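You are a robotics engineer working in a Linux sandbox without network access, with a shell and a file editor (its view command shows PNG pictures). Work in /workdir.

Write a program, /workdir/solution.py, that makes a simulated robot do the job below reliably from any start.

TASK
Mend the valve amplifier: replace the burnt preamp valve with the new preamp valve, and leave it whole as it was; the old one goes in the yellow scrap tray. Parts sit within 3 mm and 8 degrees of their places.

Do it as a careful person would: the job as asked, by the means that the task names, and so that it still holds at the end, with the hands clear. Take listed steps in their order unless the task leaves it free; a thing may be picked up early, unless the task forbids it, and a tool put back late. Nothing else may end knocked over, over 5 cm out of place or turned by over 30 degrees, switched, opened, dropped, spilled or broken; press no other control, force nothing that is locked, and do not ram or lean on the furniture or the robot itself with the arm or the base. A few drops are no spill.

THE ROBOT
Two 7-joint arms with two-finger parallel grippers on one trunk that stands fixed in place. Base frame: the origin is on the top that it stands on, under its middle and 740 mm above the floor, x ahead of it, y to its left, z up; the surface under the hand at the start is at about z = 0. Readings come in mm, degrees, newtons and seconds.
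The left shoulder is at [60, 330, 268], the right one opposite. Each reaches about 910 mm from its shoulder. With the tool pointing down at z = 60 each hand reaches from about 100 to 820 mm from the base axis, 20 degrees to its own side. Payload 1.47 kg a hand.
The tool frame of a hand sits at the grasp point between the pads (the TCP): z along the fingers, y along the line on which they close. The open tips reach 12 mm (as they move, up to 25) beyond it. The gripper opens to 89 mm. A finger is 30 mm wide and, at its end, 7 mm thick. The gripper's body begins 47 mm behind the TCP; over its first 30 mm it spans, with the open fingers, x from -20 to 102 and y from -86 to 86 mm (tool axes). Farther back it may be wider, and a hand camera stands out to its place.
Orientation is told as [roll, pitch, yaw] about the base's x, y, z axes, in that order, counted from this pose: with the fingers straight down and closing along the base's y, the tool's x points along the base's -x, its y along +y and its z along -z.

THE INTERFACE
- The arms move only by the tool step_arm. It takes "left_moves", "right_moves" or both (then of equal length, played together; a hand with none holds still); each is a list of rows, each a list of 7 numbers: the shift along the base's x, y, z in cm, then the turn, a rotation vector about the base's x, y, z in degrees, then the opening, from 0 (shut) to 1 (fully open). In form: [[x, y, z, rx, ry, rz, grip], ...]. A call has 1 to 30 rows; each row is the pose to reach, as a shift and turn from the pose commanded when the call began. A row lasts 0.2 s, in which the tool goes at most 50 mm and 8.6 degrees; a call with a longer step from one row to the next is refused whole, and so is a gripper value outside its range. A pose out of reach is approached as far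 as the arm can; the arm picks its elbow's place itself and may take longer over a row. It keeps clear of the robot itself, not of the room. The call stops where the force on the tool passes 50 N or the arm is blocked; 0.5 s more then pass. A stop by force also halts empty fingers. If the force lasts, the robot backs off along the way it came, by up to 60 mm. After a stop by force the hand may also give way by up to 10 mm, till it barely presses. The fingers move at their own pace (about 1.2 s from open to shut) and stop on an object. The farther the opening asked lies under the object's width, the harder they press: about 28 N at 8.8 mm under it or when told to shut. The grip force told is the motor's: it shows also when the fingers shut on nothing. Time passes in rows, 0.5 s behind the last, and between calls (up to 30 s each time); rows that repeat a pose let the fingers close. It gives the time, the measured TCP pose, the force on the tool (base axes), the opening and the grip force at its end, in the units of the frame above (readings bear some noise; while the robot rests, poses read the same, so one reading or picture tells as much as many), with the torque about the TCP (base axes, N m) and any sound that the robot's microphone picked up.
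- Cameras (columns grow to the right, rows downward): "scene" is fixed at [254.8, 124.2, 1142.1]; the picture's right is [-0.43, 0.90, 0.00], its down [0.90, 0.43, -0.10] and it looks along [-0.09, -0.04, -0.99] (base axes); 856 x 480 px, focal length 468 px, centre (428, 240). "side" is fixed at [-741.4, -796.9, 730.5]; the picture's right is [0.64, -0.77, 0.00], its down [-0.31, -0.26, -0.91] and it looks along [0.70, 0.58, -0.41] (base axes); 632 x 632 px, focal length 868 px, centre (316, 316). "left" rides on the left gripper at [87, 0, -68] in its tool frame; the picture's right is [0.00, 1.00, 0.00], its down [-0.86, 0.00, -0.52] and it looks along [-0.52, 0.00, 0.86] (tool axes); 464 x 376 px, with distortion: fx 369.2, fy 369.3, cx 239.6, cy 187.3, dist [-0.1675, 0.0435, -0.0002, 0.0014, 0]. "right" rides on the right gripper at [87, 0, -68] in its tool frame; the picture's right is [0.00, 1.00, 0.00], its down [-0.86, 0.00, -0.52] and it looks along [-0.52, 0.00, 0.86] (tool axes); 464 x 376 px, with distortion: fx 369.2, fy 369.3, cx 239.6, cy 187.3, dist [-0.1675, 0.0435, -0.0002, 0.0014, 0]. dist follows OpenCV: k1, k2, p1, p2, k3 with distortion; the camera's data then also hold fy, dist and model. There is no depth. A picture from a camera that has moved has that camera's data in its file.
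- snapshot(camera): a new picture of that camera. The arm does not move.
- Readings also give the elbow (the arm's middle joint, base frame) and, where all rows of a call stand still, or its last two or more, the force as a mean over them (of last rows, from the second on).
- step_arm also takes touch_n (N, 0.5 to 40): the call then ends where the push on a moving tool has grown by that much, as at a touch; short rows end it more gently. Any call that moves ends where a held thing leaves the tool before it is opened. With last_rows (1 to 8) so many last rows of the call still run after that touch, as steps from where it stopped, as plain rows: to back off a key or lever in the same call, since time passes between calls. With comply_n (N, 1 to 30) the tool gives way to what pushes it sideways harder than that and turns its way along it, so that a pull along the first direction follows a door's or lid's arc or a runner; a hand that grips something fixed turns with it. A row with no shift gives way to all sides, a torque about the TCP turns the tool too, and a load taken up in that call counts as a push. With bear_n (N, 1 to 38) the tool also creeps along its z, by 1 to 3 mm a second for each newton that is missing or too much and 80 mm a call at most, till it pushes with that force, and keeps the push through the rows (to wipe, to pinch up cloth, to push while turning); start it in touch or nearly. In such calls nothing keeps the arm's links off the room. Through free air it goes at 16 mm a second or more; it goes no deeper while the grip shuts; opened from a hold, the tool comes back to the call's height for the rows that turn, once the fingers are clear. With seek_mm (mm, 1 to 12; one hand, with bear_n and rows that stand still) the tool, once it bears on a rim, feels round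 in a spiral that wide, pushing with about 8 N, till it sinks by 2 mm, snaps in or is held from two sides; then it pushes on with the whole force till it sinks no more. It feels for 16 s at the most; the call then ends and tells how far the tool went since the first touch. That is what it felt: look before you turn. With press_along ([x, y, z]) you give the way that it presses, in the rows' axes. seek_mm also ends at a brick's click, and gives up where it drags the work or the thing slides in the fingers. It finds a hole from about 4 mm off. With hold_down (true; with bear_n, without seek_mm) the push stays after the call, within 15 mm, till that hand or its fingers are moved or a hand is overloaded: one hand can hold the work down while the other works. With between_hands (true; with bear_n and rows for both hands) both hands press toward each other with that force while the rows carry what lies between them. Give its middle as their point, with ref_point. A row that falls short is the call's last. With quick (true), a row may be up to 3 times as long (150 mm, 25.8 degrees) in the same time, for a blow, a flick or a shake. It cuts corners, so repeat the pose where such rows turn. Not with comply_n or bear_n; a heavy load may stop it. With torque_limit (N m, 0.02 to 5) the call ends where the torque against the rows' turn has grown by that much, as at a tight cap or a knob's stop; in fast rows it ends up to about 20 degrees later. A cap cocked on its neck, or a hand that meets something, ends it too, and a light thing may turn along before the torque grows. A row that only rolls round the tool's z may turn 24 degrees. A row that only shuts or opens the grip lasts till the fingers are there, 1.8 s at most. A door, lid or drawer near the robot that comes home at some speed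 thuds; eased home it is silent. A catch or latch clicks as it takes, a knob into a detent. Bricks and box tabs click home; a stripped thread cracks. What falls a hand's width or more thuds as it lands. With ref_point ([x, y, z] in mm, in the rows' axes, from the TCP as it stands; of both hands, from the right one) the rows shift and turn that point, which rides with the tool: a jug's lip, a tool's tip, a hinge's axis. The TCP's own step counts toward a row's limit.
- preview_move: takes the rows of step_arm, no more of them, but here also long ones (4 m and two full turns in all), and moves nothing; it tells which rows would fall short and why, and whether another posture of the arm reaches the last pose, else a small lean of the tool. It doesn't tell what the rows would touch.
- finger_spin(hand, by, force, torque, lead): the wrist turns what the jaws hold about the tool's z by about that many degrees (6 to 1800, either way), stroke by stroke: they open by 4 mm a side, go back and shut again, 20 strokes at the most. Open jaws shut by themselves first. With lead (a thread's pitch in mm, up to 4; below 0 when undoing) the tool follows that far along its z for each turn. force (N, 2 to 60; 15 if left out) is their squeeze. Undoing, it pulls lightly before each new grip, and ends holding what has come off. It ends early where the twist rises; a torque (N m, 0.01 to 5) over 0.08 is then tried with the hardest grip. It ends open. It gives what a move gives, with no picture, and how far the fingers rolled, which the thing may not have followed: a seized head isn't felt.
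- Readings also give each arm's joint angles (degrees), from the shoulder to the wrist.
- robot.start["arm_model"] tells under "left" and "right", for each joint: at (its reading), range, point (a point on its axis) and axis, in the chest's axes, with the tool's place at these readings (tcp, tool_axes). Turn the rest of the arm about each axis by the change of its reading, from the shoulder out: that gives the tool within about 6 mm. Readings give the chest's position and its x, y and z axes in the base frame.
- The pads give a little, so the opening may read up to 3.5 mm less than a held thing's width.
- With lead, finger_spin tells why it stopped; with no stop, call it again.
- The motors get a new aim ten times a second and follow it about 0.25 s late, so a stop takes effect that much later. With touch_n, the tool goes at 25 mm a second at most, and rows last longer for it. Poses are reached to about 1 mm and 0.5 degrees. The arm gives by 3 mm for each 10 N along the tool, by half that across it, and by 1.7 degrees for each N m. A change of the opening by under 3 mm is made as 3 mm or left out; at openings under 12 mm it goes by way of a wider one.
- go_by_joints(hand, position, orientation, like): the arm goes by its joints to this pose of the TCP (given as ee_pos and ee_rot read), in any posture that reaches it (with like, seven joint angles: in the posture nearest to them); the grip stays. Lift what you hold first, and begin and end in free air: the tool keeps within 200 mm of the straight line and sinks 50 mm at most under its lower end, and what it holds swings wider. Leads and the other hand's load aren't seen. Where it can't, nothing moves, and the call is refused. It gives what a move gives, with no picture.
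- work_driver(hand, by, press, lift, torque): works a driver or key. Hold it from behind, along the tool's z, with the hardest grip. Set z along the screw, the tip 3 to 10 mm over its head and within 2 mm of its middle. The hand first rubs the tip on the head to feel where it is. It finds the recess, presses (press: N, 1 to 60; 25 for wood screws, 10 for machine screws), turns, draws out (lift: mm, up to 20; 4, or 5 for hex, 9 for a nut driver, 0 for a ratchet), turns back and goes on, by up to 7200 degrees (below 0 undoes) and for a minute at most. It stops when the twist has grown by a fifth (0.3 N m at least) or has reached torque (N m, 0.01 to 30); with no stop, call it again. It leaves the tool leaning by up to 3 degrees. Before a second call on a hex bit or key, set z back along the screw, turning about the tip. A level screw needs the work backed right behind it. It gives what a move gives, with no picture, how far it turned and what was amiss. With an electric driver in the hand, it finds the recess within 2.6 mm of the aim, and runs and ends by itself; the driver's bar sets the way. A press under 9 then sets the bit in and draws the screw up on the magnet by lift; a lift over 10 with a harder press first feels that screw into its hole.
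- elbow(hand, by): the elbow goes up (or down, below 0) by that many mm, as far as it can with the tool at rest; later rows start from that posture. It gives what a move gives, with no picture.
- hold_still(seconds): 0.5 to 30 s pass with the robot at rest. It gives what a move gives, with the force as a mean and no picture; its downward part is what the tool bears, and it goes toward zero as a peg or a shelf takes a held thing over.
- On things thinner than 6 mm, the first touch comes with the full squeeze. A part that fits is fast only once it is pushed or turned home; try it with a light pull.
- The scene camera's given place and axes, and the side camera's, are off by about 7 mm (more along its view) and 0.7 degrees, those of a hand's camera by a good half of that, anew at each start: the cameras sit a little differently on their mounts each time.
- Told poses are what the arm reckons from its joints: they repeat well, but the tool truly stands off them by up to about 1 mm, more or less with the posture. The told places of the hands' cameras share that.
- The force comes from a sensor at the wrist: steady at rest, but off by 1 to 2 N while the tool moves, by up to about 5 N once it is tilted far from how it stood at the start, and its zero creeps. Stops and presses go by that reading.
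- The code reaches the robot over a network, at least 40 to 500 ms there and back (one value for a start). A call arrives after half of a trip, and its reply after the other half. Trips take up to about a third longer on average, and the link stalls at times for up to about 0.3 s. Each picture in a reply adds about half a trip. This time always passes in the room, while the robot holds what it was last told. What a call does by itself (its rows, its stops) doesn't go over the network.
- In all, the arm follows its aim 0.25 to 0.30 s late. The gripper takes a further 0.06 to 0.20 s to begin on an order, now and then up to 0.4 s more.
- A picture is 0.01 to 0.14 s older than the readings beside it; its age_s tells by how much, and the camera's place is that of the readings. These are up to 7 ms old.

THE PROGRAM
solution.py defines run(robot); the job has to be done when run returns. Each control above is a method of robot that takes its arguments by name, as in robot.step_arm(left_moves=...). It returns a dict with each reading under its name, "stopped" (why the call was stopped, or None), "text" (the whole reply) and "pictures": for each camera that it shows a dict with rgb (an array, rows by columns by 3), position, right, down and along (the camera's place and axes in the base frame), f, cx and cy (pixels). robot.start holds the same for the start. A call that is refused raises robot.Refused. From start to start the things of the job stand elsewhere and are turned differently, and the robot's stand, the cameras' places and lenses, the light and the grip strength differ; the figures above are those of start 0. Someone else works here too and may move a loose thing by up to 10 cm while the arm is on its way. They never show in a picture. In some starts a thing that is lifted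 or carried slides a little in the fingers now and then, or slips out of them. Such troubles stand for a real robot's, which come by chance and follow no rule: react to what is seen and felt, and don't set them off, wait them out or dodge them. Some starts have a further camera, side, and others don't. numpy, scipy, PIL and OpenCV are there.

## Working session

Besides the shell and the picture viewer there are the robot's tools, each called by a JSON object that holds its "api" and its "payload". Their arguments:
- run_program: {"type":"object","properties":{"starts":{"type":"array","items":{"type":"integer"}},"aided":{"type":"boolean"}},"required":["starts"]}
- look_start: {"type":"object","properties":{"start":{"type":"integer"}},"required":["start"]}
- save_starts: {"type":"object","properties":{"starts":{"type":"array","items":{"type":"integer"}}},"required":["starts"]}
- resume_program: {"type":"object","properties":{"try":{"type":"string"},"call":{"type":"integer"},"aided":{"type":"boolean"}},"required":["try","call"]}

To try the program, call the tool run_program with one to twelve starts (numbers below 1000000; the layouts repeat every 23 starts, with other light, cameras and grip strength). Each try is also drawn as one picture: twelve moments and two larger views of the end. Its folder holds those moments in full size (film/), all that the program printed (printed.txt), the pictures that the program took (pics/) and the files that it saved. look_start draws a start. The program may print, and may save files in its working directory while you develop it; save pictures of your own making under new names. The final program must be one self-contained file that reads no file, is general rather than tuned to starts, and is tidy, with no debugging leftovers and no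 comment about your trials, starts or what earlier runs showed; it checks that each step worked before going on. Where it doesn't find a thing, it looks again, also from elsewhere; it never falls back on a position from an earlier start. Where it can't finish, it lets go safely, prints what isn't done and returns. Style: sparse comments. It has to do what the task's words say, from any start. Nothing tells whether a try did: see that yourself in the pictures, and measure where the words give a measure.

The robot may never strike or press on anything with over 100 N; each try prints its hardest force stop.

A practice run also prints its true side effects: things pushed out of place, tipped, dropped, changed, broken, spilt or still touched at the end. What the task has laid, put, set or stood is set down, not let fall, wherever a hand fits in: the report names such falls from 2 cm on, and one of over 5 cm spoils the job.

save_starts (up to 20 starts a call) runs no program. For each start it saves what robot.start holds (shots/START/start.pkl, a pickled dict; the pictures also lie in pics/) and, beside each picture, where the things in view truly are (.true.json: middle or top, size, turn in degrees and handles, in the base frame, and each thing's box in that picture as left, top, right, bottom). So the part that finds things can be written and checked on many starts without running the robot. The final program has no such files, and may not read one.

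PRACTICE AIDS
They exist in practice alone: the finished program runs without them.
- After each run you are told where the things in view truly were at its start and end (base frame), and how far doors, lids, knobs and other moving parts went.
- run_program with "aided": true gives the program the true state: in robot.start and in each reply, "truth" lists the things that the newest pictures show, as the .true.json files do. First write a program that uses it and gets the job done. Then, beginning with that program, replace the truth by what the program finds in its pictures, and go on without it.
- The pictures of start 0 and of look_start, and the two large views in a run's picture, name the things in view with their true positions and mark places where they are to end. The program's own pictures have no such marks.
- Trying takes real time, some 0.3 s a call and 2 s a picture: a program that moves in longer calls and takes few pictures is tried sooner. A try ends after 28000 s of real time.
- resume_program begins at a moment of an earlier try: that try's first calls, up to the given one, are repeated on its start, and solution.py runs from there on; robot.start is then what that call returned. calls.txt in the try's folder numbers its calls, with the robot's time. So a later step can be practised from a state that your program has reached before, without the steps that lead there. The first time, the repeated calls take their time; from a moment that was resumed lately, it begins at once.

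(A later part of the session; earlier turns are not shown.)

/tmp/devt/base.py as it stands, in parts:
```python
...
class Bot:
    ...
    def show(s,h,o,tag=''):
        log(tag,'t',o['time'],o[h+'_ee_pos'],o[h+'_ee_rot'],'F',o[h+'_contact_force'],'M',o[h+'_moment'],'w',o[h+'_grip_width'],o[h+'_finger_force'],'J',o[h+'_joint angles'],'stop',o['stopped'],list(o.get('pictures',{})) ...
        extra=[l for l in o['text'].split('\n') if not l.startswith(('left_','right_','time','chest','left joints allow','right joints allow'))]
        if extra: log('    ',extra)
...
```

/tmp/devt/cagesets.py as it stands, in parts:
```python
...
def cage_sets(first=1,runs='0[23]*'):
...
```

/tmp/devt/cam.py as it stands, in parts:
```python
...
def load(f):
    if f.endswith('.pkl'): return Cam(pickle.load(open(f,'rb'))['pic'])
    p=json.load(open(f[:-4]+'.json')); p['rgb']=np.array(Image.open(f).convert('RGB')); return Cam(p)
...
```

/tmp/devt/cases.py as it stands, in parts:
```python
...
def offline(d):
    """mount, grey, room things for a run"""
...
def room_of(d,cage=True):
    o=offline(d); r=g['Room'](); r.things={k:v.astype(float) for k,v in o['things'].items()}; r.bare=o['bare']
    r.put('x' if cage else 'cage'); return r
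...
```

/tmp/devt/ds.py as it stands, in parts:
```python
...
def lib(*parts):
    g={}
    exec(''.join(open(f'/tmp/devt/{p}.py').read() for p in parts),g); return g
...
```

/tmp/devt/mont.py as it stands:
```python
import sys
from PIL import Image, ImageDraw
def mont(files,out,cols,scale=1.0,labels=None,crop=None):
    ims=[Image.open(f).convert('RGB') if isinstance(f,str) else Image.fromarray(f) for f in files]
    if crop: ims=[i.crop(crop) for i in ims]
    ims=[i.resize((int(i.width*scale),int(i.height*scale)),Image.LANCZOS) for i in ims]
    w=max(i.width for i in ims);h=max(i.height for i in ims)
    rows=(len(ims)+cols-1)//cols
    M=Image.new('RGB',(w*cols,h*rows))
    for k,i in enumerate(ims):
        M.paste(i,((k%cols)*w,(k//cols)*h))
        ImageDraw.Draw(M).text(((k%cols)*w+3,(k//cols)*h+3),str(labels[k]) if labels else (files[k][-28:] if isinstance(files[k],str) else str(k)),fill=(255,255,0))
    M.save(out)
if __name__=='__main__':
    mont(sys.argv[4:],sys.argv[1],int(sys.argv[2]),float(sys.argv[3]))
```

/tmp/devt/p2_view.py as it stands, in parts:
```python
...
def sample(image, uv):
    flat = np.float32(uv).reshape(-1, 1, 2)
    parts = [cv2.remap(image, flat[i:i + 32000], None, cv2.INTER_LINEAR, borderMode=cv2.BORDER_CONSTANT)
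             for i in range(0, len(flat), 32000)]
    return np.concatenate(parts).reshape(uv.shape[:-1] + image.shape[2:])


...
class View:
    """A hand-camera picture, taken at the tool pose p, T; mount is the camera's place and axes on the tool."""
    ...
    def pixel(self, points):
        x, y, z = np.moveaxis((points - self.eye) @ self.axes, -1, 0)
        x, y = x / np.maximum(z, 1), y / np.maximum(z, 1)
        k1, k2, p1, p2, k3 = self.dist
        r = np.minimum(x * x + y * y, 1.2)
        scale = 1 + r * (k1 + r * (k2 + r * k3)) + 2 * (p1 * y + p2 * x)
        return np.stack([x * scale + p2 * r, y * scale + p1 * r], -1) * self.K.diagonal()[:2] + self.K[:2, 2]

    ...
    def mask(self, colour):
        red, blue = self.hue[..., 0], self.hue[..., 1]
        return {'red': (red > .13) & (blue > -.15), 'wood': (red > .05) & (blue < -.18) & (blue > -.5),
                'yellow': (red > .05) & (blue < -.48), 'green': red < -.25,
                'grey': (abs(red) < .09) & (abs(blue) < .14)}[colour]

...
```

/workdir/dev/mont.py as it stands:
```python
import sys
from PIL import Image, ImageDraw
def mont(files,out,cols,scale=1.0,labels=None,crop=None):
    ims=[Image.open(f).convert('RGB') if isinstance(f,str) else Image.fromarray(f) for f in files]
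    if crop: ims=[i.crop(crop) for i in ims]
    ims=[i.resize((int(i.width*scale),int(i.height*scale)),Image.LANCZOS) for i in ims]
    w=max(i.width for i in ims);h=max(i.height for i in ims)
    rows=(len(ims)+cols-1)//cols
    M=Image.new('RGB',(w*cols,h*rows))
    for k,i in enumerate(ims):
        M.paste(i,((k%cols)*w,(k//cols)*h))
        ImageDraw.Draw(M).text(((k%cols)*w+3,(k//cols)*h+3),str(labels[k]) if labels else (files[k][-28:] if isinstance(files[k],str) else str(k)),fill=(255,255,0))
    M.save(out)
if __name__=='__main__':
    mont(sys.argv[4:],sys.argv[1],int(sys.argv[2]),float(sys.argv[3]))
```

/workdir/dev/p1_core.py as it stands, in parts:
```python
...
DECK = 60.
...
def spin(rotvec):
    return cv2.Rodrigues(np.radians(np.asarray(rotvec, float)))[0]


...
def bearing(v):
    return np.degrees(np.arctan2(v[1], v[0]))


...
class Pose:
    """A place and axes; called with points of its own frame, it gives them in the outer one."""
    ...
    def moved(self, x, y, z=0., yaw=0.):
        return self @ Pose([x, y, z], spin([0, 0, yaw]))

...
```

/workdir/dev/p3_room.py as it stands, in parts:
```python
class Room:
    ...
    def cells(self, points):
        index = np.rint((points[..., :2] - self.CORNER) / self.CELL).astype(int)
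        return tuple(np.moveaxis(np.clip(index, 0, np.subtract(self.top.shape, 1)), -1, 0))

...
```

View /tmp/m1.png

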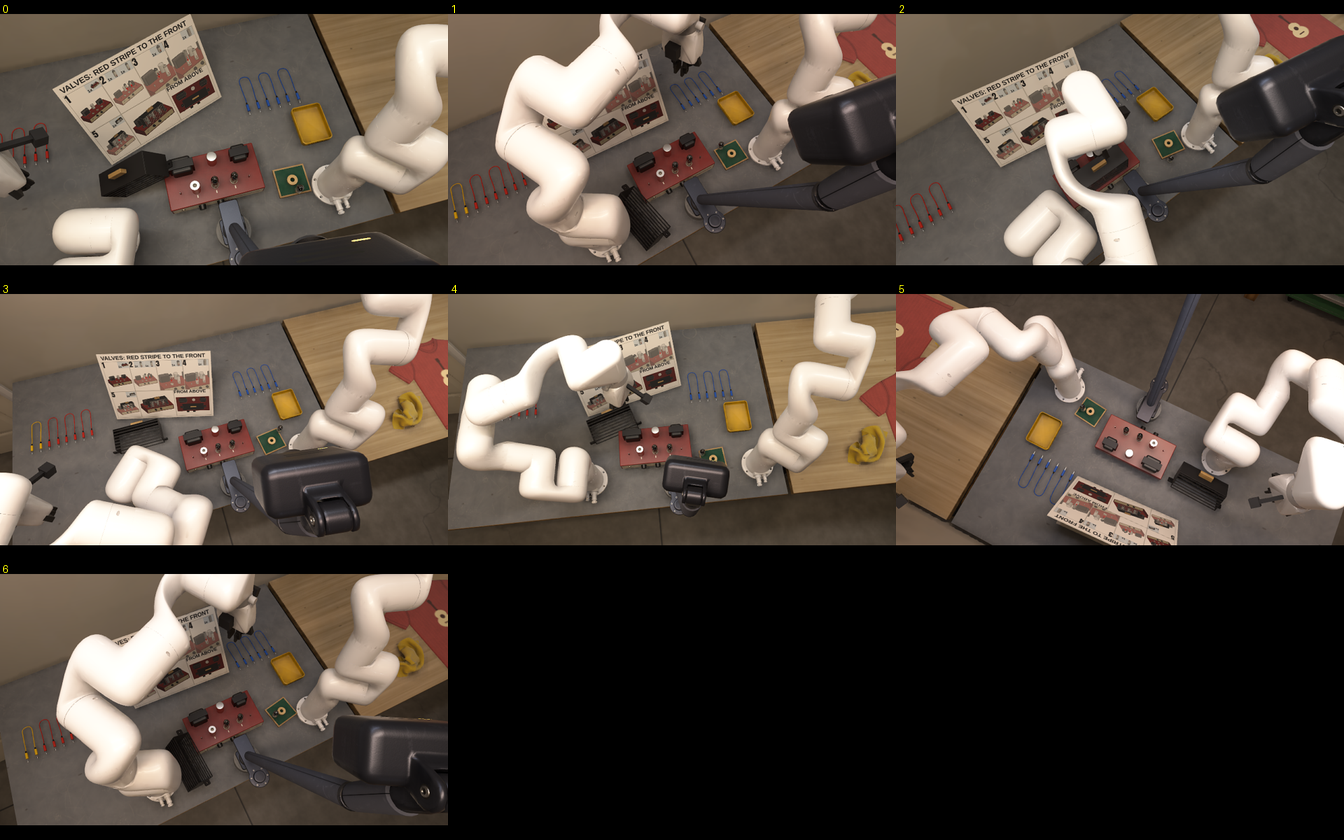

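```bash
cd /workdir/dev; cat > t_cs.py <<'E'
from cagesets import *
out=[]
for d,tag,t,V in cage_sets(1,'0[234]*'):
    for v in V: del v.info
    out.append((d,tag,t,[v.__dict__ for v in V])); print(d,tag,t['centre'],t['yaw'],t['tilt'],len(V))
pickle.dump(out,open('/tmp/cs.pkl','wb'))
E
OMP_NUM_THREADS=1 timeout 570 python3 t_cs.py | awk '{printf "%s; ", $0}'; python3 - <<'E'
import pickle,numpy as np
from mont import mont
D=pickle.load(open('/tmp/cs.pkl','rb')); ims=[]
for d,tag,t,V in D:
    if d[:3]=='045' and (d[-3:] in('283','284','290','289') or t['centre'][1]==315): ims+=[np.uint8(np.clip(v['rgb']*1.4,0,255)) for v in V]
mont(ims[:15],'/tmp/m1.png',3,.75)
E
```

```text
020_start5 cage_far [287.0, 492.0, 55.0] -90.0 0 3; 023_start26 cage_far [175.0, 509.0, 55.0] -75.0 0 3; 024_start27 cage_far [135.0, 70.0, 116.0] -90.0 0 3; 024_start27 cage_far [269.0, 519.0, 55.0] -91.0 0 3; 024_start28 cage_far [288.0, 492.0, 55.0] -90.0 0 3; 025_start42 cage_far [288.0, 485.0, 55.0] -90.0 0 3; 025_start42 cage_far [262.0, 405.0, 55.0] -90.0 0 3; 026_start46 cage_far [135.0, 20.0, 116.0] -90.0 0 3; 026_start53 cage_far [288.0, 492.0, 55.0] -90.0 0 3; 026_start54 cage_far [258.0, 390.0, 55.0] -90.0 0 3; 027_start82 cage_far [254.0, 531.0, 55.0] -90.0 0 3; 028_start84 cage_far [288.0, 493.0, 55.0] -89.0 0 3; 028_start89 cage_far [254.0, 531.0, 55.0] -90.0 0 3; 029_start0 cage_far [20.0, 207.0, 46.0] -173.0 141 3; 029_start1 cage_far [44.0, 183.0, 55.0] -157.0 180 3; 029_start2 cage_far [212.0, 122.0, 115.0] -89.0 1 3; 029_start3 cage_far [144.0, 85.0, 115.0] -89.0 0 3; 029_start4 cage_far [308.0, 232.0, 33.0] -88.0 90 3; 029_start6 cage_far [166.0, 151.0, 139.0] -89.0 44 3; 029_start7 cage_far [200.0, 210.0, 110.0] -91.0 36 3; 029_start8 cage_far [164.0, 204.0, 107.0] -93.0 48 3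; 029_start8 cage_far [162.0, 205.0, 106.0] -95.0 50 3; 029_start8 cage_far [161.0, 205.0, 106.0] -96.0 51 3; 029_start8 cage_far [161.0, 206.0, 106.0] -97.0 51 3; 029_start8 cage_far [160.0, 206.0, 106.0] -98.0 52 3; 029_start8 cage_far [159.0, 206.0, 105.0] -99.0 53 3; 029_start8 cage_far [98.0, 213.0, 47.0] -172.0 142 3; 030_start0 cage_far [233.0, 309.0, 55.0] -89.0 0 3; 030_start0 cage_far [229.0, 309.0, 55.0] -89.0 0 3; 030_start3 cage_far [218.0, 543.0, 33.0] -99.0 90 3; 030_start8 cage_far [267.0, 408.0, 55.0] -89.0 0 3; 031_start200 cage_far [135.0, 20.0, 116.0] -90.0 0 3; 031_start200 cage_far [259.0, 383.0, 55.0] -90.0 0 3; 031_start202 cage_far [290.0, 489.0, 55.0] -90.0 0 3; 031_start202 cage_far [201.0, 487.0, 33.0] -89.0 90 3; 031_start203 cage_far [135.0, 20.0, 115.0] -90.0 0 3; 031_start203 cage_far [291.0, 489.0, 55.0] -90.0 0 3; 031_start205 cage_far [291.0, 490.0, 55.0] -90.0 0 3; 031_start209 cage_far [255.0, 532.0, 55.0] -90.0 0 3; 031_start210 cage_far [256.0, 531.0, 55.0] -90.0 0 3; 032_start220 cage_far [256.0, 531.0, 55.0] -90.0 0 3; 032_start222 cage_far [291.0, 489.0, 55.0] -90.0 0 3; 033_start230 cage_far [288.0, 491.0, 55.0] -90.0 0 3; 033_start233 cage_far [258.0, 527.0, 55.0] -90.0 0 3; 033_start233 cage_far [259.0, 533.0, 55.0] -89.0 0 3; 033_start234 cage_far [135.0, 70.0, 116.0] -90.0 0 3; 033_start235 cage_far [135.0, 20.0, 115.0] -90.0 0 3; 034_start244 cage_far [135.0, 20.0, 116.0] -90.0 0 3; 034_start244 cage_far [291.0, 488.0, 55.0] -90.0 0 3; 034_start258 cage_far [281.0, 452.0, 55.0] -90.0 0 3; 035_start250 cage_far [255.0, 531.0, 55.0] -90.0 0 3; 035_start250 cage_far [187.0, 436.0, 33.0] -88.0 90 3; 036_start0 cage_far [171.0, 596.0, 33.0] -81.0 90 3; 036_start0 cage_far [200.0, 379.0, 33.0] -81.0 90 3; 036_start0 cage_far [244.0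, 591.0, 33.0] -81.0 90 3; 036_start0 cage_far [243.0, 592.0, 55.0] -81.0 0 3; 036_start1 cage_far [162.0, 593.0, 33.0] -80.0 90 3; 036_start1 cage_far [246.0, 591.0, 55.0] -80.0 0 3; 036_start2 cage_far [290.0, 622.0, 33.0] -82.0 90 3; 036_start2 cage_far [275.0, 691.0, 33.0] -81.0 90 3; 036_start2 cage_far [262.0, 400.0, 33.0] -81.0 90 3; 036_start2 cage_far [246.0, 642.0, 33.0] -81.0 90 3; 036_start2 cage_far [247.0, 641.0, 33.0] -81.0 90 3; 036_start2 cage_far [248.0, 644.0, 33.0] -80.0 90 3; 036_start2 cage_far [248.0, 642.0, 33.0] -79.0 90 3; 036_start2 cage_far [246.0, 644.0, 33.0] -80.0 90 3; 036_start2 cage_far [248.0, 641.0, 33.0] -79.0 90 3; 036_start2 cage_far [243.0, 643.0, 33.0] -79.0 90 3; 036_start2 cage_far [246.0, 645.0, 33.0] -79.0 90 3; 036_start2 cage_far [247.0, 642.0, 33.0] -78.0 90 3; 036_start2 cage_far [246.0, 641.0, 33.0] -78.0 90 3; 036_start3 cage_far [163.0, 586.0, 33.0] -76.0 90 3; 036_start3 cage_far [183.0, 529.0, 33.0] -77.0 90 3; 036_start3 cage_far [184.0, 525.0, 33.0] -31.0 90 3; 036_start3 cage_far [226.0, 632.0, 33.0] -31.0 90 3; 037_start2 cage_far [290.0, 586.0, 33.0] -105.0 90 3; 037_start2 cage_far [300.0, 500.0, 33.0] -105.0 90 3; 037_start3 cage_far [277.0, 566.0, 33.0] -118.0 90 2; 037_start4 cage_far [290.0, 626.0, 33.0] -81.0 90 3; 037_start4 cage_far [280.0, 469.0, 33.0] -81.0 90 3; 037_start4 cage_far [169.0, 588.0, 33.0] -81.0 90 3; 037_start4 cage_far [168.0, 588.0, 55.0] -81.0 0 3; 037_start5 cage_far [293.0, 653.0, 33.0] -68.0 90 3; 037_start5 cage_far [261.0, 401.0, 33.0] -69.0 90 3; 037_start5 cage_far [180.0, 582.0, 33.0] -68.0 90 3; 037_start5 cage_far [179.0, 583.0, 55.0] -69.0 0 3; 037_start6 cage_far [286.0, 643.0, 33.0] -70.0 90 3; 037_start6 cage_far [260.0, 400.0, 33.0] -70.0 90 3; 037_start6 cage_far [236.0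, 475.0, 33.0] -68.0 90 3; 037_start6 cage_far [144.0, 603.0, 33.0] -68.0 90 3; 037_start6 cage_far [144.0, 603.0, 55.0] -69.0 0 3; 037_start7 cage_far [171.0, 656.0, 33.0] -122.0 90 2; 038_start10 cage_far [249.0, 569.0, 33.0] -116.0 90 2; 038_start2 cage_far [258.0, 631.0, 33.0] -77.0 90 3; 038_start2 cage_far [261.0, 400.0, 33.0] -77.0 90 3; 038_start2 cage_far [182.0, 584.0, 33.0] -76.0 90 3; 038_start2 cage_far [180.0, 586.0, 55.0] -76.0 0 3; 038_start3 cage_far [173.0, 572.0, 33.0] -64.0 90 3; 038_start3 cage_far [197.0, 487.0, 33.0] -64.0 90 3; 038_start3 cage_far [244.0, 667.0, 33.0] -65.0 90 3; 038_start3 cage_far [245.0, 663.0, 55.0] -65.0 0 3; 038_start7 cage_far [174.0, 654.0, 33.0] -120.0 90 2; 038_start7 cage_far [175.0, 653.0, 33.0] -120.0 90 2; 038_start8 cage_far [170.0, 582.0, 33.0] -71.0 90 3; 038_start8 cage_far [186.0, 437.0, 33.0] -71.0 90 3; 038_start8 cage_far [251.0, 609.0, 33.0] -71.0 90 3; 038_start8 cage_far [252.0, 609.0, 55.0] -71.0 0 3; 038_start9 cage_far [262.0, 614.0, 33.0] -87.0 90 3; 038_start9 cage_far [139.0, 599.0, 33.0] -85.0 90 3; 038_start9 cage_far [144.0, 594.0, 55.0] -85.0 0 3; 039_start10 cage_far [135.0, 70.0, 116.0] -90.0 0 3; 039_start10 cage_far [248.0, 569.0, 33.0] -117.0 90 3; 039_start10 cage_far [280.0, 470.0, 33.0] -117.0 90 3; 039_start10 cage_far [262.0, 500.0, 33.0] -115.0 90 3; 039_start10 cage_far [166.0, 651.0, 33.0] -115.0 90 3; 039_start10 cage_far [177.0, 650.0, 33.0] -115.0 90 3; 039_start10 cage_far [201.0, 635.0, 55.0] -116.0 0 3; 039_start11 cage_far [162.0, 629.0, 33.0] -104.0 90 3; 039_start11 cage_far [191.0, 436.0, 33.0] -104.0 90 3; 039_start11 cage_far [255.0, 573.0, 33.0] -104.0 90 3; 039_start11 cage_far [253.0, 573.0, 55.0] -104.0 0 3; 039_start12 cage_far [171.0, 657.0, 33.0] -122.0 90 3; 039_start12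 cage_far [207.0, 371.0, 33.0] -117.0 90 3; 039_start12 cage_far [256.0, 428.0, 33.0] -116.0 90 3; 039_start12 cage_far [256.0, 427.0, 33.0] -120.0 90 3; 039_start12 cage_far [246.0, 562.0, 55.0] -120.0 0 3; 039_start12 cage_far [188.0, 512.0, 33.0] -109.0 90 3; 039_start12 cage_far [252.0, 570.0, 55.0] -109.0 0 3; 039_start13 cage_far [254.0, 574.0, 33.0] -114.0 90 3; 039_start13 cage_far [279.0, 472.0, 33.0] -114.0 90 3; 039_start13 cage_far [180.0, 651.0, 33.0] -114.0 90 3; 039_start13 cage_far [180.0, 649.0, 55.0] -114.0 0 3; 039_start13 cage_far [245.0, 667.0, 55.0] -114.0 0 3; 039_start14 cage_far [161.0, 622.0, 33.0] -99.0 90 3; 039_start14 cage_far [199.0, 380.0, 33.0] -100.0 90 3; 039_start14 cage_far [255.0, 579.0, 33.0] -100.0 90 3; 039_start14 cage_far [254.0, 579.0, 55.0] -100.0 0 3; 039_start7 cage_far [170.0, 656.0, 33.0] -122.0 90 3; 039_start7 cage_far [176.0, 568.0, 33.0] -146.0 90 3; 039_start7 cage_far [191.0, 558.0, 33.0] -144.0 90 3; 039_start7 cage_far [228.0, 544.0, 55.0] -144.0 0 3; 040_start265 cage_far [291.0, 489.0, 55.0] -90.0 0 3; 042_start1 cage_far [135.0, 20.0, 116.0] -90.0 0 3; 044_start278 cage_far [261.0, 507.0, 55.0] -90.0 0 3; 045_start282 cage_far [124.0, 126.0, 115.0] -72.0 0 3; 045_start283 cage_far [210.0, 244.0, 109.0] -91.0 36 3; 045_start284 cage_far [50.0, 204.0, 47.0] -166.0 141 3; 045_start285 cage_far [329.0, 332.0, 33.0] -93.0 90 3; 045_start285 cage_far [178.0, 594.0, 33.0] -93.0 90 3; 045_start285 cage_far [177.0, 594.0, 55.0] -93.0 0 3; 045_start286 cage_far [323.0, 331.0, 33.0] -89.0 90 3; 045_start286 cage_far [309.0, 393.0, 33.0] -90.0 90 3; 045_start286 cage_far [178.0, 639.0, 33.0] -90.0 90 3; 045_start286 cage_far [177.0, 639.0, 55.0] -90.0 0 3; 045_start287 cage_far [311.0, 287.0, 33.0] -90.0 90 3; 045_start287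 cage_far [304.0, 315.0, 33.0]; Traceback (most recent call last):
  File "<stdin>", line 3, in <module>
EOFError: Ran out of input
```

View /tmp/m1.png

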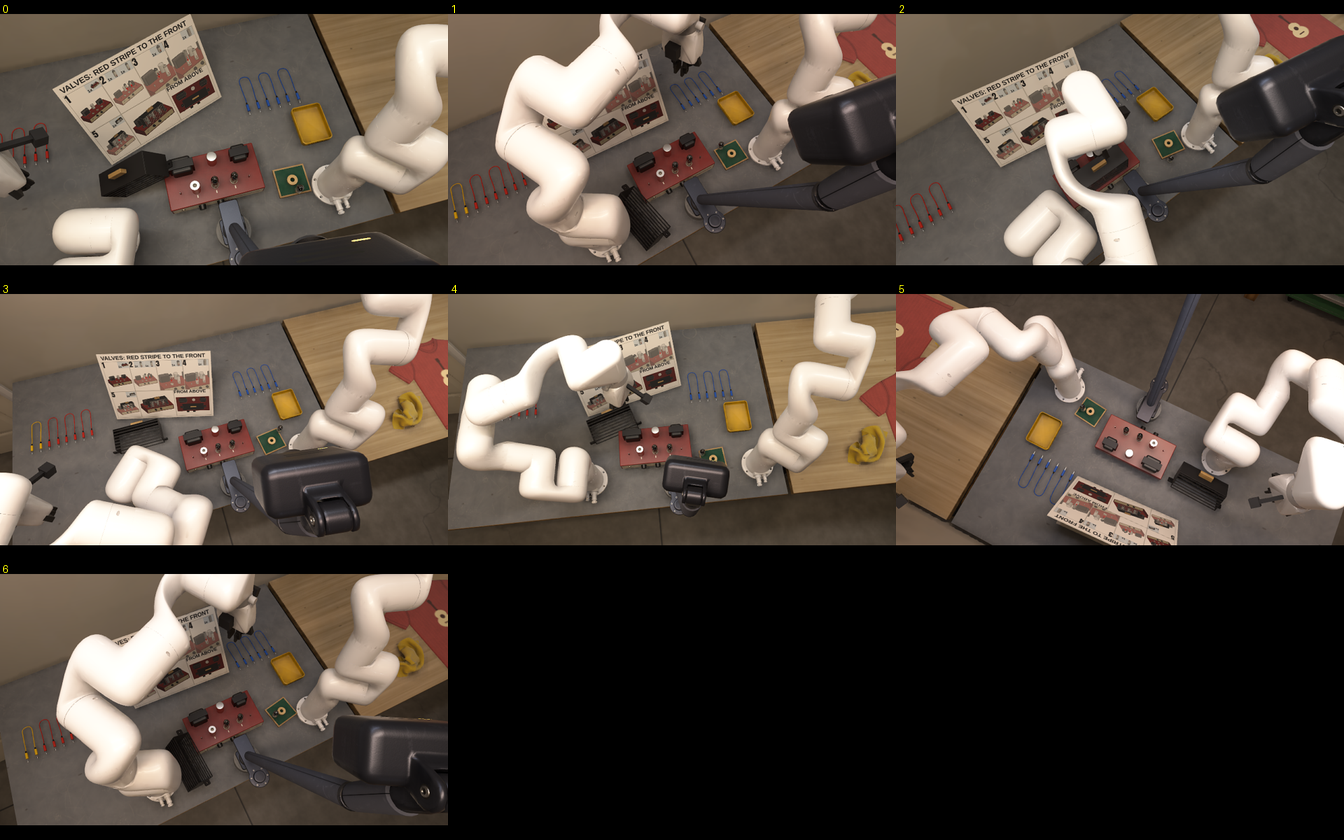

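```bash
cd /workdir/dev; rm -f /tmp/cs.pkl; df -h /tmp | tail -1; free -m | head -2; cat > t_cs.py <<'E'
from cagesets import *
out=[]
for d,tag,t,V in cage_sets(1,'0[234]*'):
    o=offline(d)
    out.append((d,t,[(v.info['pic'],v.p,v.T,o['mount'],v.opening,o['grey']) for v in V]))
pickle.dump(out,open('/workdir/dev/cs.pkl','wb')); print(len(out))
E
time OMP_NUM_THREADS=1 timeout 570 python3 t_cs.py; rm -f /tmp/gauge.pkl; python3 - <<'E'
import pickle,numpy as np
from mont import mont
D=pickle.load(open('/workdir/dev/cs.pkl','rb')); ims=[]
for d,t,V in D:
    if d[:3]=='045' and (d[-3:] in('283','284','290','289') or t['centre'][1]==315): ims+=[np.uint8(np.clip(v[0]['rgb']*1.4,0,255)) for v in V]
mont(ims[:15],'/tmp/m2.png',3,.75)
E
```

```text
/dev/vda        252G  9.5G   72G  12% /
               total        used        free      shared  buff/cache   available
Mem:            3984         380        3651          13         155        3604
172
real	0m26.548s
user	0m23.815s
sys	0m2.132s
```

View /tmp/m2.png

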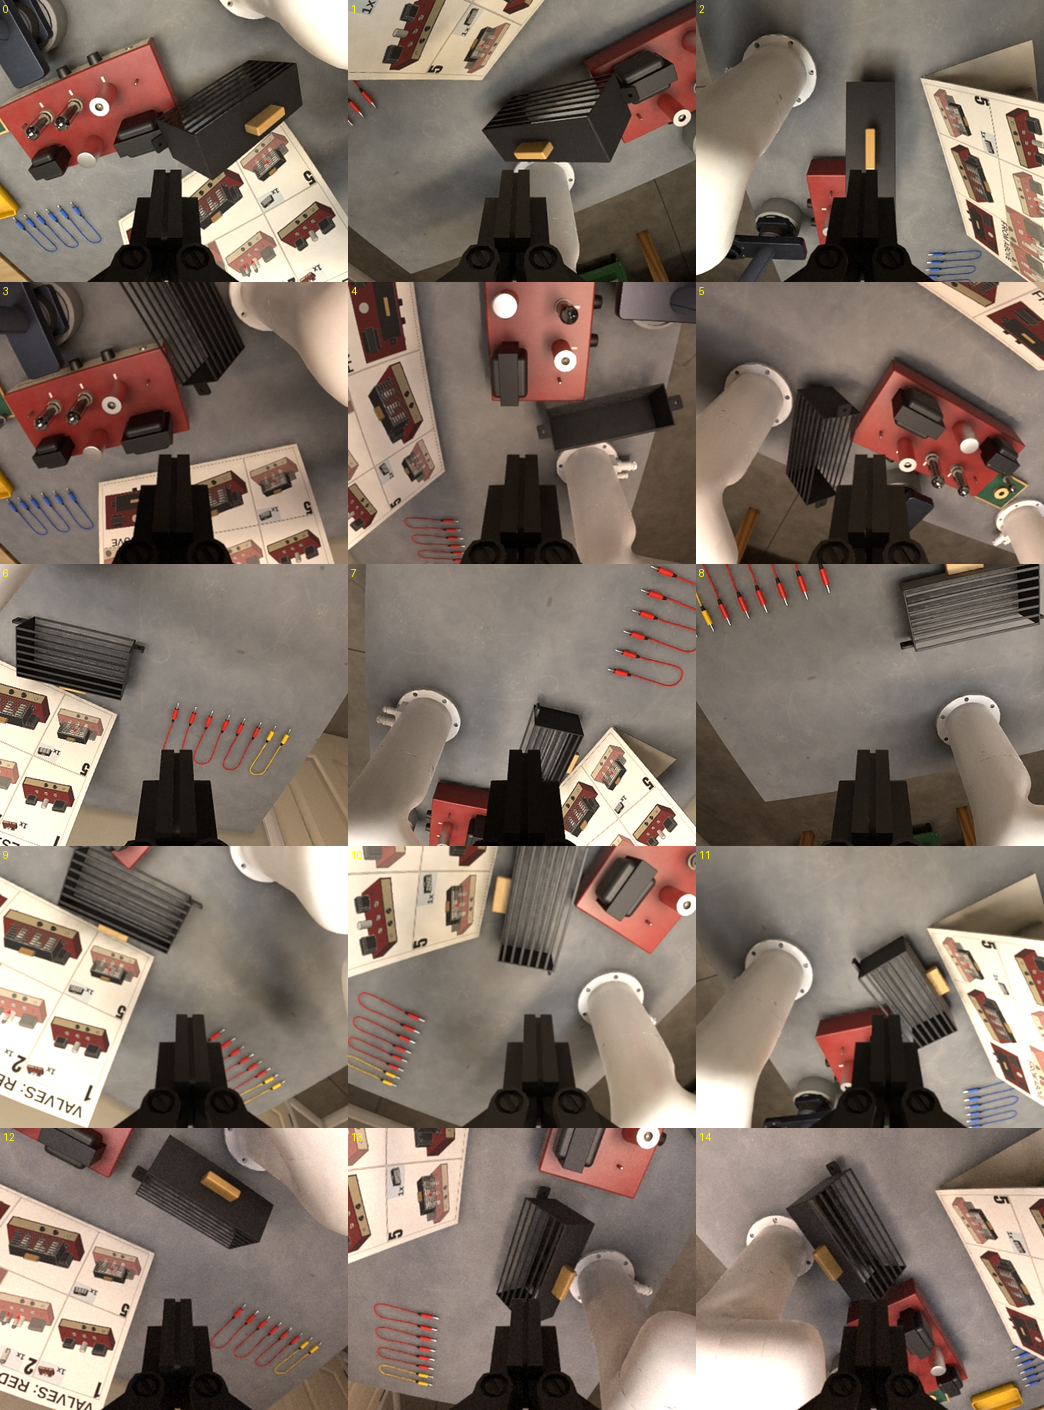

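```bash
cd /workdir/dev; cat > p3_ucage.py <<'E'


class CageFinder:
    """Scores poses of the cage, given by the middle of its body, by how the dark body and the wooden handle show."""
    HALF = np.array([33, 92, 43.5])
    EDGES = np.array([signs for signs in product((-1, 0, 1), repeat=3) if signs.count(0) == 1])

    def __init__(self, views):
        self.views, self.cues = views, []
        for view in views:
            level = np.percentile(view.light[view.mask('grey') & (view.clear > 0)], 60)
            dark = np.clip((level - cv2.morphologyEx(view.light, cv2.MORPH_OPEN, np.ones((9, 9)))) / .25 - 2.2, -1, 1)
            dark = np.where(view.mask('red') & ~view.mask('wood'), -1, dark)
            cues = np.dstack([dark, view.mask('wood')]) * view.clear[..., None]
            self.cues.append(cv2.GaussianBlur(np.float32(cues), (0, 0), 1.2))
        counts = np.where(self.EDGES[:, 1], 3, 6)
        self.signs = self.EDGES.repeat(counts, 0)
        along = np.concatenate([np.linspace(-.8, .8, n) for n in counts])
        self.rim = self.HALF * np.where(self.signs, self.signs, along[:, None])

    def score(self, centres, axes, gap):
        handle = np.array([*product((-3, 3), (-21, 0, 21), (52, 63))])
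        n, total = len(self.rim), 0
        points = np.r_[self.rim - gap * self.signs, self.rim + gap * self.signs, handle, handle * [1, 2.4, 1]]
        points = centres[:, None] + points @ axes.transpose(0, 2, 1)
        for view, cues in zip(self.views, self.cues):
            eye = (view.eye - centres)[:, None] @ axes
            bounds = (eye * self.signs > self.HALF).sum(-1) == 1
            dark, wood = np.moveaxis(sample(cues, view.pixel(points)), -1, 0)
            total += dark[:, :n].mean(1) - (dark[:, n:2 * n] * bounds).sum(1) / np.maximum(bounds.sum(1), 1)
            total += .5 * (wood[:, -24:-12].mean(1) - wood[:, -12:].mean(1))
        sunk = abs(axes[:, 2]) @ self.HALF - centres[:, 2]
        return total / len(self.views) - np.maximum(sunk, 0) / 30

    def search(self, near):
        random = np.random.default_rng(0)
        places = np.mgrid[-220:221:15, -220:221:15, 35:140:25].reshape(3, -1).T + near * [1, 1, 0]
        places = places[places[:, 0] > -20]
        dark = sum(sample(cv2.GaussianBlur(cues[..., 0], (0, 0), 20), view.pixel(places))
                   for view, cues in zip(self.views, self.cues))
        turns = [spin([0, 0, yaw]) @ spin([pitch, 0, 0]) @ spin([0, roll, 0])
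                 for yaw, pitch, roll in product(range(0, 180, 18), (0, 35, -35), range(0, 360, 45))]
        centres, axes = map(np.array, zip(*product(places[np.argsort(-dark)[:70]], turns)))
        order = np.argsort(-self.score(centres, axes, 12))
        for i, gap in enumerate(np.geomspace(12, 2.5, 12)):
            order = order[:max(150 >> i // 2, 8)]
            nudges = random.normal(size=(len(order), 50, 6)) * gap * .6 * random.random((50, 1))
            nudges[:, 0] = 0
            centres = (centres[order, None] + nudges[..., :3]).reshape(-1, 3)
            axes = Rotation.from_rotvec(nudges[..., 3:].reshape(-1, 3), degrees=True).as_matrix() @ axes[order].repeat(50, 0)
            scores = self.score(centres, axes, gap).reshape(-1, 50)
            order = (scores.argmax(1) + 50 * np.arange(len(scores)))[np.argsort(-scores.max(1))]
        return scores.max(), Pose(centres[order[0]], axes[order[0]]).moved(0, 0, -self.HALF[2])
E
cat > t_cf.py <<'E'
import sys,time,pickle
from ds import *
g=lib('p1_core','p1_looks','p2_view','p3_room','p3_sparts','p3_ucage'); globals().update(g)
np.set_printoptions(precision=1,suppress=True)
D=pickle.load(open('cs.pkl','rb')); k=int(sys.argv[1]); rng=np.random.default_rng(k); E=[]; T0=time.time()
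for i,(d,t,V) in list(enumerate(D))[k::2]:
    V=[View(*v) for v in V]
    s,pose=CageFinder(V).search(np.array(t['centre'])+np.r_[rng.normal(size=2)*50,0])
    R=pose.R; box=np.array([*product((-33,33),(-111,111),(0,110))]); e=pose([0,0,55])-t['centre']
    tilt=np.degrees(np.arccos(R[2,2])); dy=(bearing(R[:,1])-t['yaw']+90)%180-90
    E.append([*e,tilt-t['tilt'],dy,s])
    if np.linalg.norm(e)>5 or abs(tilt-t['tilt'])>6 or abs(dy)>4 or s<1: print(i,d,t['centre'],t['yaw'],t['tilt'],len(V),'| s %.2f'%s,e,'tilt %.0f dyaw %.1f'%(tilt,dy))
E=np.array(E); print('median abs',np.median(abs(E),0),'90%',np.percentile(abs(E),90,axis=0),'min s',np.sort(E[:,-1])[:5].round(2).tolist(),(time.time()-T0)/len(E))
E
export OMP_NUM_THREADS=1; (python3 t_cf.py 0 > /tmp/a0 2>&1 &  python3 t_cf.py 1 > /tmp/a1 2>&1; wait); cat /tmp/a0 /tmp/a1 | cut -c1-150 | head -70
```

```text
2 024_start27 [135.0, 70.0, 116.0] -90.0 0 3 | s 0.45 [-145.7  -66.9  -15.2] tilt 124 dyaw 71.9
4 024_start28 [288.0, 492.0, 55.0] -90.0 0 3 | s 0.35 [-254.7  218.3   99.2] tilt 39 dyaw 65.4
8 026_start53 [288.0, 492.0, 55.0] -90.0 0 3 | s 0.99 [2.1 0.7 0.3] tilt 0 dyaw 0.7
12 028_start89 [254.0, 531.0, 55.0] -90.0 0 3 | s 0.77 [ 5.4 -0.4  4. ] tilt 6 dyaw -5.3
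14 029_start1 [44.0, 183.0, 55.0] -157.0 180 3 | s 0.68 [ 6.3 -7.9 11.4] tilt 71 dyaw -0.4
16 029_start3 [144.0, 85.0, 115.0] -89.0 0 3 | s 0.45 [-138.3 -101.6  -22.9] tilt 87 dyaw -72.2
26 029_start8 [98.0, 213.0, 47.0] -172.0 142 3 | s 0.99 [  0.6 -14.8  17.4] tilt 42 dyaw -0.1
30 030_start8 [267.0, 408.0, 55.0] -89.0 0 3 | s 0.39 [-282.8  187.3   68.8] tilt 126 dyaw 66.6
38 031_start209 [255.0, 532.0, 55.0] -90.0 0 3 | s 0.54 [ 18.   37.  -10.7] tilt 79 dyaw -1.6
42 033_start230 [288.0, 491.0, 55.0] -90.0 0 3 | s 0.92 [2.7 1.8 1.9] tilt 1 dyaw 2.0
46 033_start235 [135.0, 20.0, 115.0] -90.0 0 3 | s 0.58 [-143.   -20.5  -37.5] tilt 5 dyaw 89.7
48 034_start244 [291.0, 488.0, 55.0] -90.0 0 3 | s 0.97 [1.  0.6 0.4] tilt 2 dyaw 1.9
100 038_start3 [245.0, 663.0, 55.0] -65.0 0 3 | s 0.50 [ 0.4 -0.2 -8.6] tilt 89 dyaw 0.6
106 038_start8 [252.0, 609.0, 55.0] -71.0 0 3 | s 0.29 [-131.8  214.1   66.4] tilt 113 dyaw 47.6
110 039_start10 [135.0, 70.0, 116.0] -90.0 0 3 | s 0.55 [ 50.6  47.6 -28. ] tilt 110 dyaw -70.1
120 039_start11 [253.0, 573.0, 55.0] -104.0 0 3 | s 0.38 [ 36.7 204.5  94.4] tilt 40 dyaw -11.1
136 039_start14 [254.0, 579.0, 55.0] -100.0 0 3 | s 0.43 [ 17.1 207.8  94.8] tilt 7 dyaw -79.6
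138 039_start7 [176.0, 568.0, 33.0] -146.0 90 3 | s 0.47 [35.5 25.5  5.1] tilt 90 dyaw 1.4
140 039_start7 [228.0, 544.0, 55.0] -144.0 0 3 | s 0.60 [26.8 17.2  4.6] tilt 1 dyaw 2.8
142 042_start1 [135.0, 20.0, 116.0] -90.0 0 3 | s 0.48 [47.  76.4 -7. ] tilt 54 dyaw -71.0
144 045_start282 [124.0, 126.0, 115.0] -72.0 0 3 | s 0.46 [-126.  -122.4  -52.5] tilt 115 dyaw 70.6
146 045_start284 [50.0, 204.0, 47.0] -166.0 141 3 | s 1.05 [  5.  -13.3  16.6] tilt 40 dyaw 0.4
median abs [1.  1.1 1.  0.6 0.4 1.2] 90% [41.8 57.2 20.2 88.  56.5  1.5] min s [0.29, 0.35, 0.38, 0.39, 0.43] 2.1592071444489234
5 025_start42 [288.0, 485.0, 55.0] -90.0 0 3 | s 0.91 [ 2.9 -1.3  1. ] tilt 1 dyaw 2.0
7 026_start46 [135.0, 20.0, 116.0] -90.0 0 3 | s 0.53 [-127.   -22.4  -12.2] tilt 43 dyaw -88.5
9 026_start54 [258.0, 390.0, 55.0] -90.0 0 3 | s 0.23 [  98.5 -189.1   92.1] tilt 128 dyaw -86.8
11 028_start84 [288.0, 493.0, 55.0] -89.0 0 3 | s 0.76 [16.4  1.   9.2] tilt 25 dyaw 8.1
13 029_start0 [20.0, 207.0, 46.0] -173.0 141 3 | s 0.75 [ 17.8 -12.9  19.6] tilt 40 dyaw 0.4
15 029_start2 [212.0, 122.0, 115.0] -89.0 1 3 | s 0.75 [ 16.9  -3.1 -16. ] tilt 13 dyaw -2.9
23 029_start8 [161.0, 206.0, 106.0] -97.0 51 3 | s 0.76 [-0.6 -2.3  1.7] tilt 50 dyaw 0.3
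25 029_start8 [159.0, 206.0, 105.0] -99.0 53 3 | s 0.71 [ -1.3 -10.1   7.6] tilt 53 dyaw -1.1
27 030_start0 [233.0, 309.0, 55.0] -89.0 0 3 | s 0.85 [ 1.  -1.1  1.5] tilt 1 dyaw 0.4
31 031_start200 [135.0, 20.0, 116.0] -90.0 0 3 | s 0.27 [249.2 -28.7  24.7] tilt 44 dyaw 20.2
33 031_start202 [290.0, 489.0, 55.0] -90.0 0 3 | s 0.64 [ -8.9   2.6 -10.6] tilt 98 dyaw 2.2
35 031_start203 [135.0, 20.0, 115.0] -90.0 0 3 | s 0.55 [-124.8  -19.   -11.8] tilt 44 dyaw 87.8
37 031_start205 [291.0, 490.0, 55.0] -90.0 0 3 | s 0.80 [ 7.8 -1.5  6.2] tilt 7 dyaw 4.1
41 032_start222 [291.0, 489.0, 55.0] -90.0 0 3 | s 0.87 [2.2 0.2 1.5] tilt 2 dyaw 2.2
45 033_start234 [135.0, 70.0, 116.0] -90.0 0 3 | s 0.41 [-147.7  -65.3  -66.6] tilt 170 dyaw 85.1
47 034_start244 [135.0, 20.0, 116.0] -90.0 0 3 | s 0.56 [ 25.   82.  -15.8] tilt 125 dyaw -85.2
57 036_start1 [246.0, 591.0, 55.0] -80.0 0 3 | s 0.75 [ 3.8 -0.8  2.3] tilt 3 dyaw -0.6
81 037_start4 [168.0, 588.0, 55.0] -81.0 0 3 | s 0.43 [ 14.1  44.8 -19.6] tilt 89 dyaw -0.2
113 039_start10 [262.0, 500.0, 33.0] -115.0 90 3 | s 1.01 [-0.5  4.7  2.7] tilt 91 dyaw -0.5
123 039_start12 [256.0, 428.0, 33.0] -116.0 90 3 | s 0.85 [1.  3.2 1.3] tilt 90 dyaw 0.4
125 039_start12 [246.0, 562.0, 55.0] -120.0 0 3 | s 0.31 [26.2 43.6 -2.4] tilt 99 dyaw 0.0
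127 039_start12 [252.0, 570.0, 55.0] -109.0 0 3 | s 0.37 [-215.9  257.    55.4] tilt 57 dyaw 53.7
131 039_start13 [180.0, 649.0, 55.0] -114.0 0 3 | s 0.57 [ 22.6  51.5 -21.1] tilt 179 dyaw -0.5
141 040_start265 [291.0, 489.0, 55.0] -90.0 0 3 | s 0.54 [18.7 34.7 -6.1] tilt 84 dyaw -2.1
155 045_start287 [304.0, 315.0, 33.0] -90.0 90 3 | s 0.93 [-2.8  4.8  5.2] tilt 87 dyaw -2.1
159 045_start289 [289.0, 239.0, 33.0] -72.0 90 3 | s 0.54 [-11.2  25.3  64.6] tilt 113 dyaw -5.6
163 045_start293 [143.0, 45.0, 119.0] -89.0 3 3 | s 0.45 [-146.3  -45.   -80.6] tilt 176 dyaw -90.0
165 046_start295 [295.0, 481.0, 55.0] -89.0 0 3 | s 0.85 [ 2.1 -1.8  2.9] tilt 2 dyaw 1.9
167 046_start303 [271.0, 515.0, 55.0] -91.0 0 3 | s 0.87 [ 2.4 -0.5  3.1] tilt 3 dyaw -4.3
169 046_start304 [289.0, 491.0, 55.0] -90.0 0 3 | s 0.46 [ -4.5  35.2 -10.8] tilt 97 dyaw -2.2
median abs [1.  1.6 1.6 0.7 0.4 1.2] 90% [23.8 34.9 17.8 92.8  6.9  1.6] min s [0.23, 0.27, 0.31, 0.37, 0.41] 2.1252141276071237
```

```bash
cd /workdir/dev; cat > p3_ucage.py <<'E'


class CageFinder:
    """Scores poses of a fallen cage, taken at the middle of its body, by how the dark body and the handle show."""
    HALF = np.array([33, 92, 43.5])
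    EDGES = np.array([signs for signs in product((-1, 0, 1), repeat=3) if signs.count(0) == 1])

    def __init__(self, views, room):
        self.views, self.ground, self.cues = views, np.minimum(room.things['amplifier'], DECK), []
        self.cells = room.cells
        for view in views:
            level = np.percentile(view.light[view.mask('grey') & (view.clear > 0)], 60)
            dark = np.clip((level - cv2.morphologyEx(view.light, cv2.MORPH_OPEN, np.ones((9, 9)))) / .25 - 2.2, -1, 1)
            dark[view.mask('red') & ~view.mask('wood')] = -1
            cues = np.dstack([dark, view.mask('wood')]) * view.clear[..., None]
            self.cues.append(cv2.GaussianBlur(np.float32(cues), (0, 0), 1.2))
        counts = np.where(self.EDGES[:, 1], 3, 6)
        self.signs = self.EDGES.repeat(counts, 0)
        along = np.concatenate([np.linspace(-.9, .9, n) for n in counts])
        self.rim = self.HALF * np.where(self.signs, self.signs, along[:, None])

    def score(self, centres, axes, gap):
        handle = np.array([*product((-3, 3), (-21, 0, 21), (52, 63))])
        place = lambda points: centres[:, None] + points @ axes.transpose(0, 2, 1)
        probes = [place(points) for points in (self.rim - gap * self.signs, self.rim + gap * self.signs, handle, handle * [1, 2.4, 1])]
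        total = 0
        for view, cues in zip(self.views, self.cues):
            bounds = ((view.eye - centres)[:, None] @ axes * self.signs > self.HALF).sum(-1) == 1
            inside, outside, on, beside = (sample(cues, view.pixel(points)) for points in probes)
            total += inside[..., 0].mean(1) - (outside[..., 0] * bounds).sum(1) / np.maximum(bounds.sum(1), 1)
            total += (on - beside / 2)[..., 1].mean(1) * .6
        rim = place(np.r_[self.rim, handle])
        afloat = (rim[..., 2] - self.ground[self.cells(rim)] * (rim[..., 2] > DECK - 15)).min(1)
        return total / len(self.views) - abs(afloat) / (16 * gap)

    def search(self, near):
        random = np.random.default_rng(0)
        places = np.mgrid[-220:221:15, -220:221:15, 35:140:25].reshape(3, -1).T + near * [1, 1, 0]
        places = places[places[:, 0] > -20]
        dark = sum(sample(cv2.GaussianBlur(cues[..., 0], (0, 0), 20), view.pixel(places))
                   for view, cues in zip(self.views, self.cues))
        turns = [spin([0, 0, yaw]) @ spin([pitch, 0, 0]) @ spin([0, roll, 0])
                 for yaw, pitch, roll in product(range(0, 180, 18), (0, 35, -35), range(0, 360, 45))]
        centres, axes = map(np.array, zip(*product(places[np.argsort(-dark)[:100]], turns)))
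        order = np.argsort(-self.score(centres, axes, 12))
        for i, gap in enumerate(np.geomspace(12, 2.5, 14)):
            order = order[:max(200 >> i // 2, 8)]
            nudges = random.normal(size=(len(order), 50, 6)) * gap * .7 * np.linspace(0, 1, 50)[:, None]
            centres = (centres[order, None] + nudges[..., :3]).reshape(-1, 3)
            axes = Rotation.from_rotvec(nudges[..., 3:].reshape(-1, 3), True).as_matrix() @ axes[order].repeat(50, 0)
            scores = self.score(centres, axes, gap).reshape(-1, 50)
            order = (scores.argmax(1) + 50 * np.arange(len(scores)))[np.argsort(-scores.max(1))]
        return scores.max(), Pose(centres[order[0]], axes[order[0]]).moved(0, 0, -self.HALF[2])
E
cat > t_cf.py <<'E'
import sys,time,pickle
from cases import *
g=lib('p1_core','p1_looks','p2_view','p3_room','p3_sparts','p3_ucage'); globals().update(g)
np.set_printoptions(precision=1,suppress=True)
D=pickle.load(open('cs.pkl','rb')); k=int(sys.argv[1]); rng=np.random.default_rng(k); E=[]; T0=time.time()
for i,(d,t,V) in [x for x in enumerate(D) if (x[1][1]['tilt']>10)!=('-u' in sys.argv)][k::2]:
    V=[View(*v) for v in V]
    s,pose=CageFinder(V,room_of(d,False)).search(np.array(t['centre'])+np.r_[rng.normal(size=2)*50,0])
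    R=pose.R; e=pose([0,0,55])-t['centre']
    tilt=np.degrees(np.arccos(R[2,2])); dy=(bearing(R[:,1])-t['yaw']+90)%180-90
    E.append([*e,tilt-t['tilt'],dy,s])
    if np.linalg.norm(e)>4 or abs(tilt-t['tilt'])>4 or abs(dy)>3 or s<1: print(i,d,t['centre'],t['yaw'],t['tilt'],len(V),'| s %.2f'%s,e,'tilt %.0f dyaw %.1f'%(tilt,dy))
E=np.array(E); print(len(E),'median abs',np.median(abs(E),0),'90%',np.percentile(abs(E),90,axis=0),'min s',np.sort(E[:,-1])[:5].round(2).tolist(),(time.time()-T0)/len(E))
E
export OMP_NUM_THREADS=1; (python3 t_cf.py 0 > /tmp/a0 2>&1 &  python3 t_cf.py 1 > /tmp/a1 2>&1; wait); cat /tmp/a0 /tmp/a1 | cut -c1-150 | head -70
```

```text
13 029_start0 [20.0, 207.0, 46.0] -173.0 141 3 | s 0.75 [ 1.9  1.5 -0.4] tilt 142 dyaw 0.1
19 029_start7 [200.0, 210.0, 110.0] -91.0 36 3 | s 1.47 [ 1.7  0.6 -8.6] tilt 37 dyaw 1.1
23 029_start8 [161.0, 206.0, 106.0] -97.0 51 3 | s 0.79 [ 13.6 -14.  -15.6] tilt 128 dyaw 1.1
25 029_start8 [159.0, 206.0, 105.0] -99.0 53 3 | s 0.78 [ 13.1 -13.7 -14.4] tilt 126 dyaw -0.5
123 039_start12 [256.0, 428.0, 33.0] -116.0 90 3 | s 1.02 [1.9 4.3 2.3] tilt 88 dyaw -0.4
138 039_start7 [176.0, 568.0, 33.0] -146.0 90 3 | s 1.16 [6.7 3.4 3.9] tilt 95 dyaw 1.4
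145 045_start283 [210.0, 244.0, 109.0] -91.0 36 3 | s 1.36 [ 1.3  2.9 -3.6] tilt 37 dyaw 1.7
155 045_start287 [304.0, 315.0, 33.0] -90.0 90 3 | s 1.01 [-3.8  7.1  8.1] tilt 85 dyaw -1.3
50 median abs [0.8 1.1 0.6 0.3 0.4 1.5] 90% [2.  3.1 3.6 2.2 0.8 1.8] min s [0.75, 0.78, 0.79, 1.01, 1.02] 3.139012908935547
14 029_start1 [44.0, 183.0, 55.0] -157.0 180 3 | s 0.85 [ 4.3 -2.4 -2.4] tilt 173 dyaw -0.4
26 029_start8 [98.0, 213.0, 47.0] -172.0 142 3 | s 0.98 [  2.2 -14.9  18.3] tilt 37 dyaw 0.1
159 045_start289 [289.0, 239.0, 33.0] -72.0 90 3 | s 0.93 [ 3.6 10.  29.7] tilt 123 dyaw 0.2
161 045_start291 [78.0, 207.0, 49.0] -175.0 145 3 | s 1.07 [  1.8 -11.9  16. ] tilt 37 dyaw 0.3
50 median abs [0.7 1.  0.5 0.4 0.3 1.5] 90% [1.8 2.5 2.4 2.  0.7 1.8] min s [0.85, 0.93, 0.98, 1.05, 1.07] 3.223987741470337
```

```bash
cd /workdir/dev; cat > t_cf2.py <<'E'
import sys,time,pickle
from cases import *
g=lib('p1_core','p1_looks','p2_view','p3_room','p3_sparts','p3_ucage'); globals().update(g)
D=pickle.load(open('cs.pkl','rb')); ims=[]
for i in map(int,sys.argv[1:]):
    d,t,V=D[i]; V=[View(*v) for v in V]; F=CageFinder(V,room_of(d,False))
    for v,c in zip(V,F.cues):
        im=np.uint8(np.dstack([128-c[...,0]*127]*3)); im[c[...,1]>.5]=(255,160,0); ims+=[np.uint8(np.clip(v.rgb*1.4,0,255)),im]
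mont(ims,'/tmp/m2.png',6,.5)
E
python3 t_cf2.py 155 159 138 23 161 19
```

```text
(no output)
```

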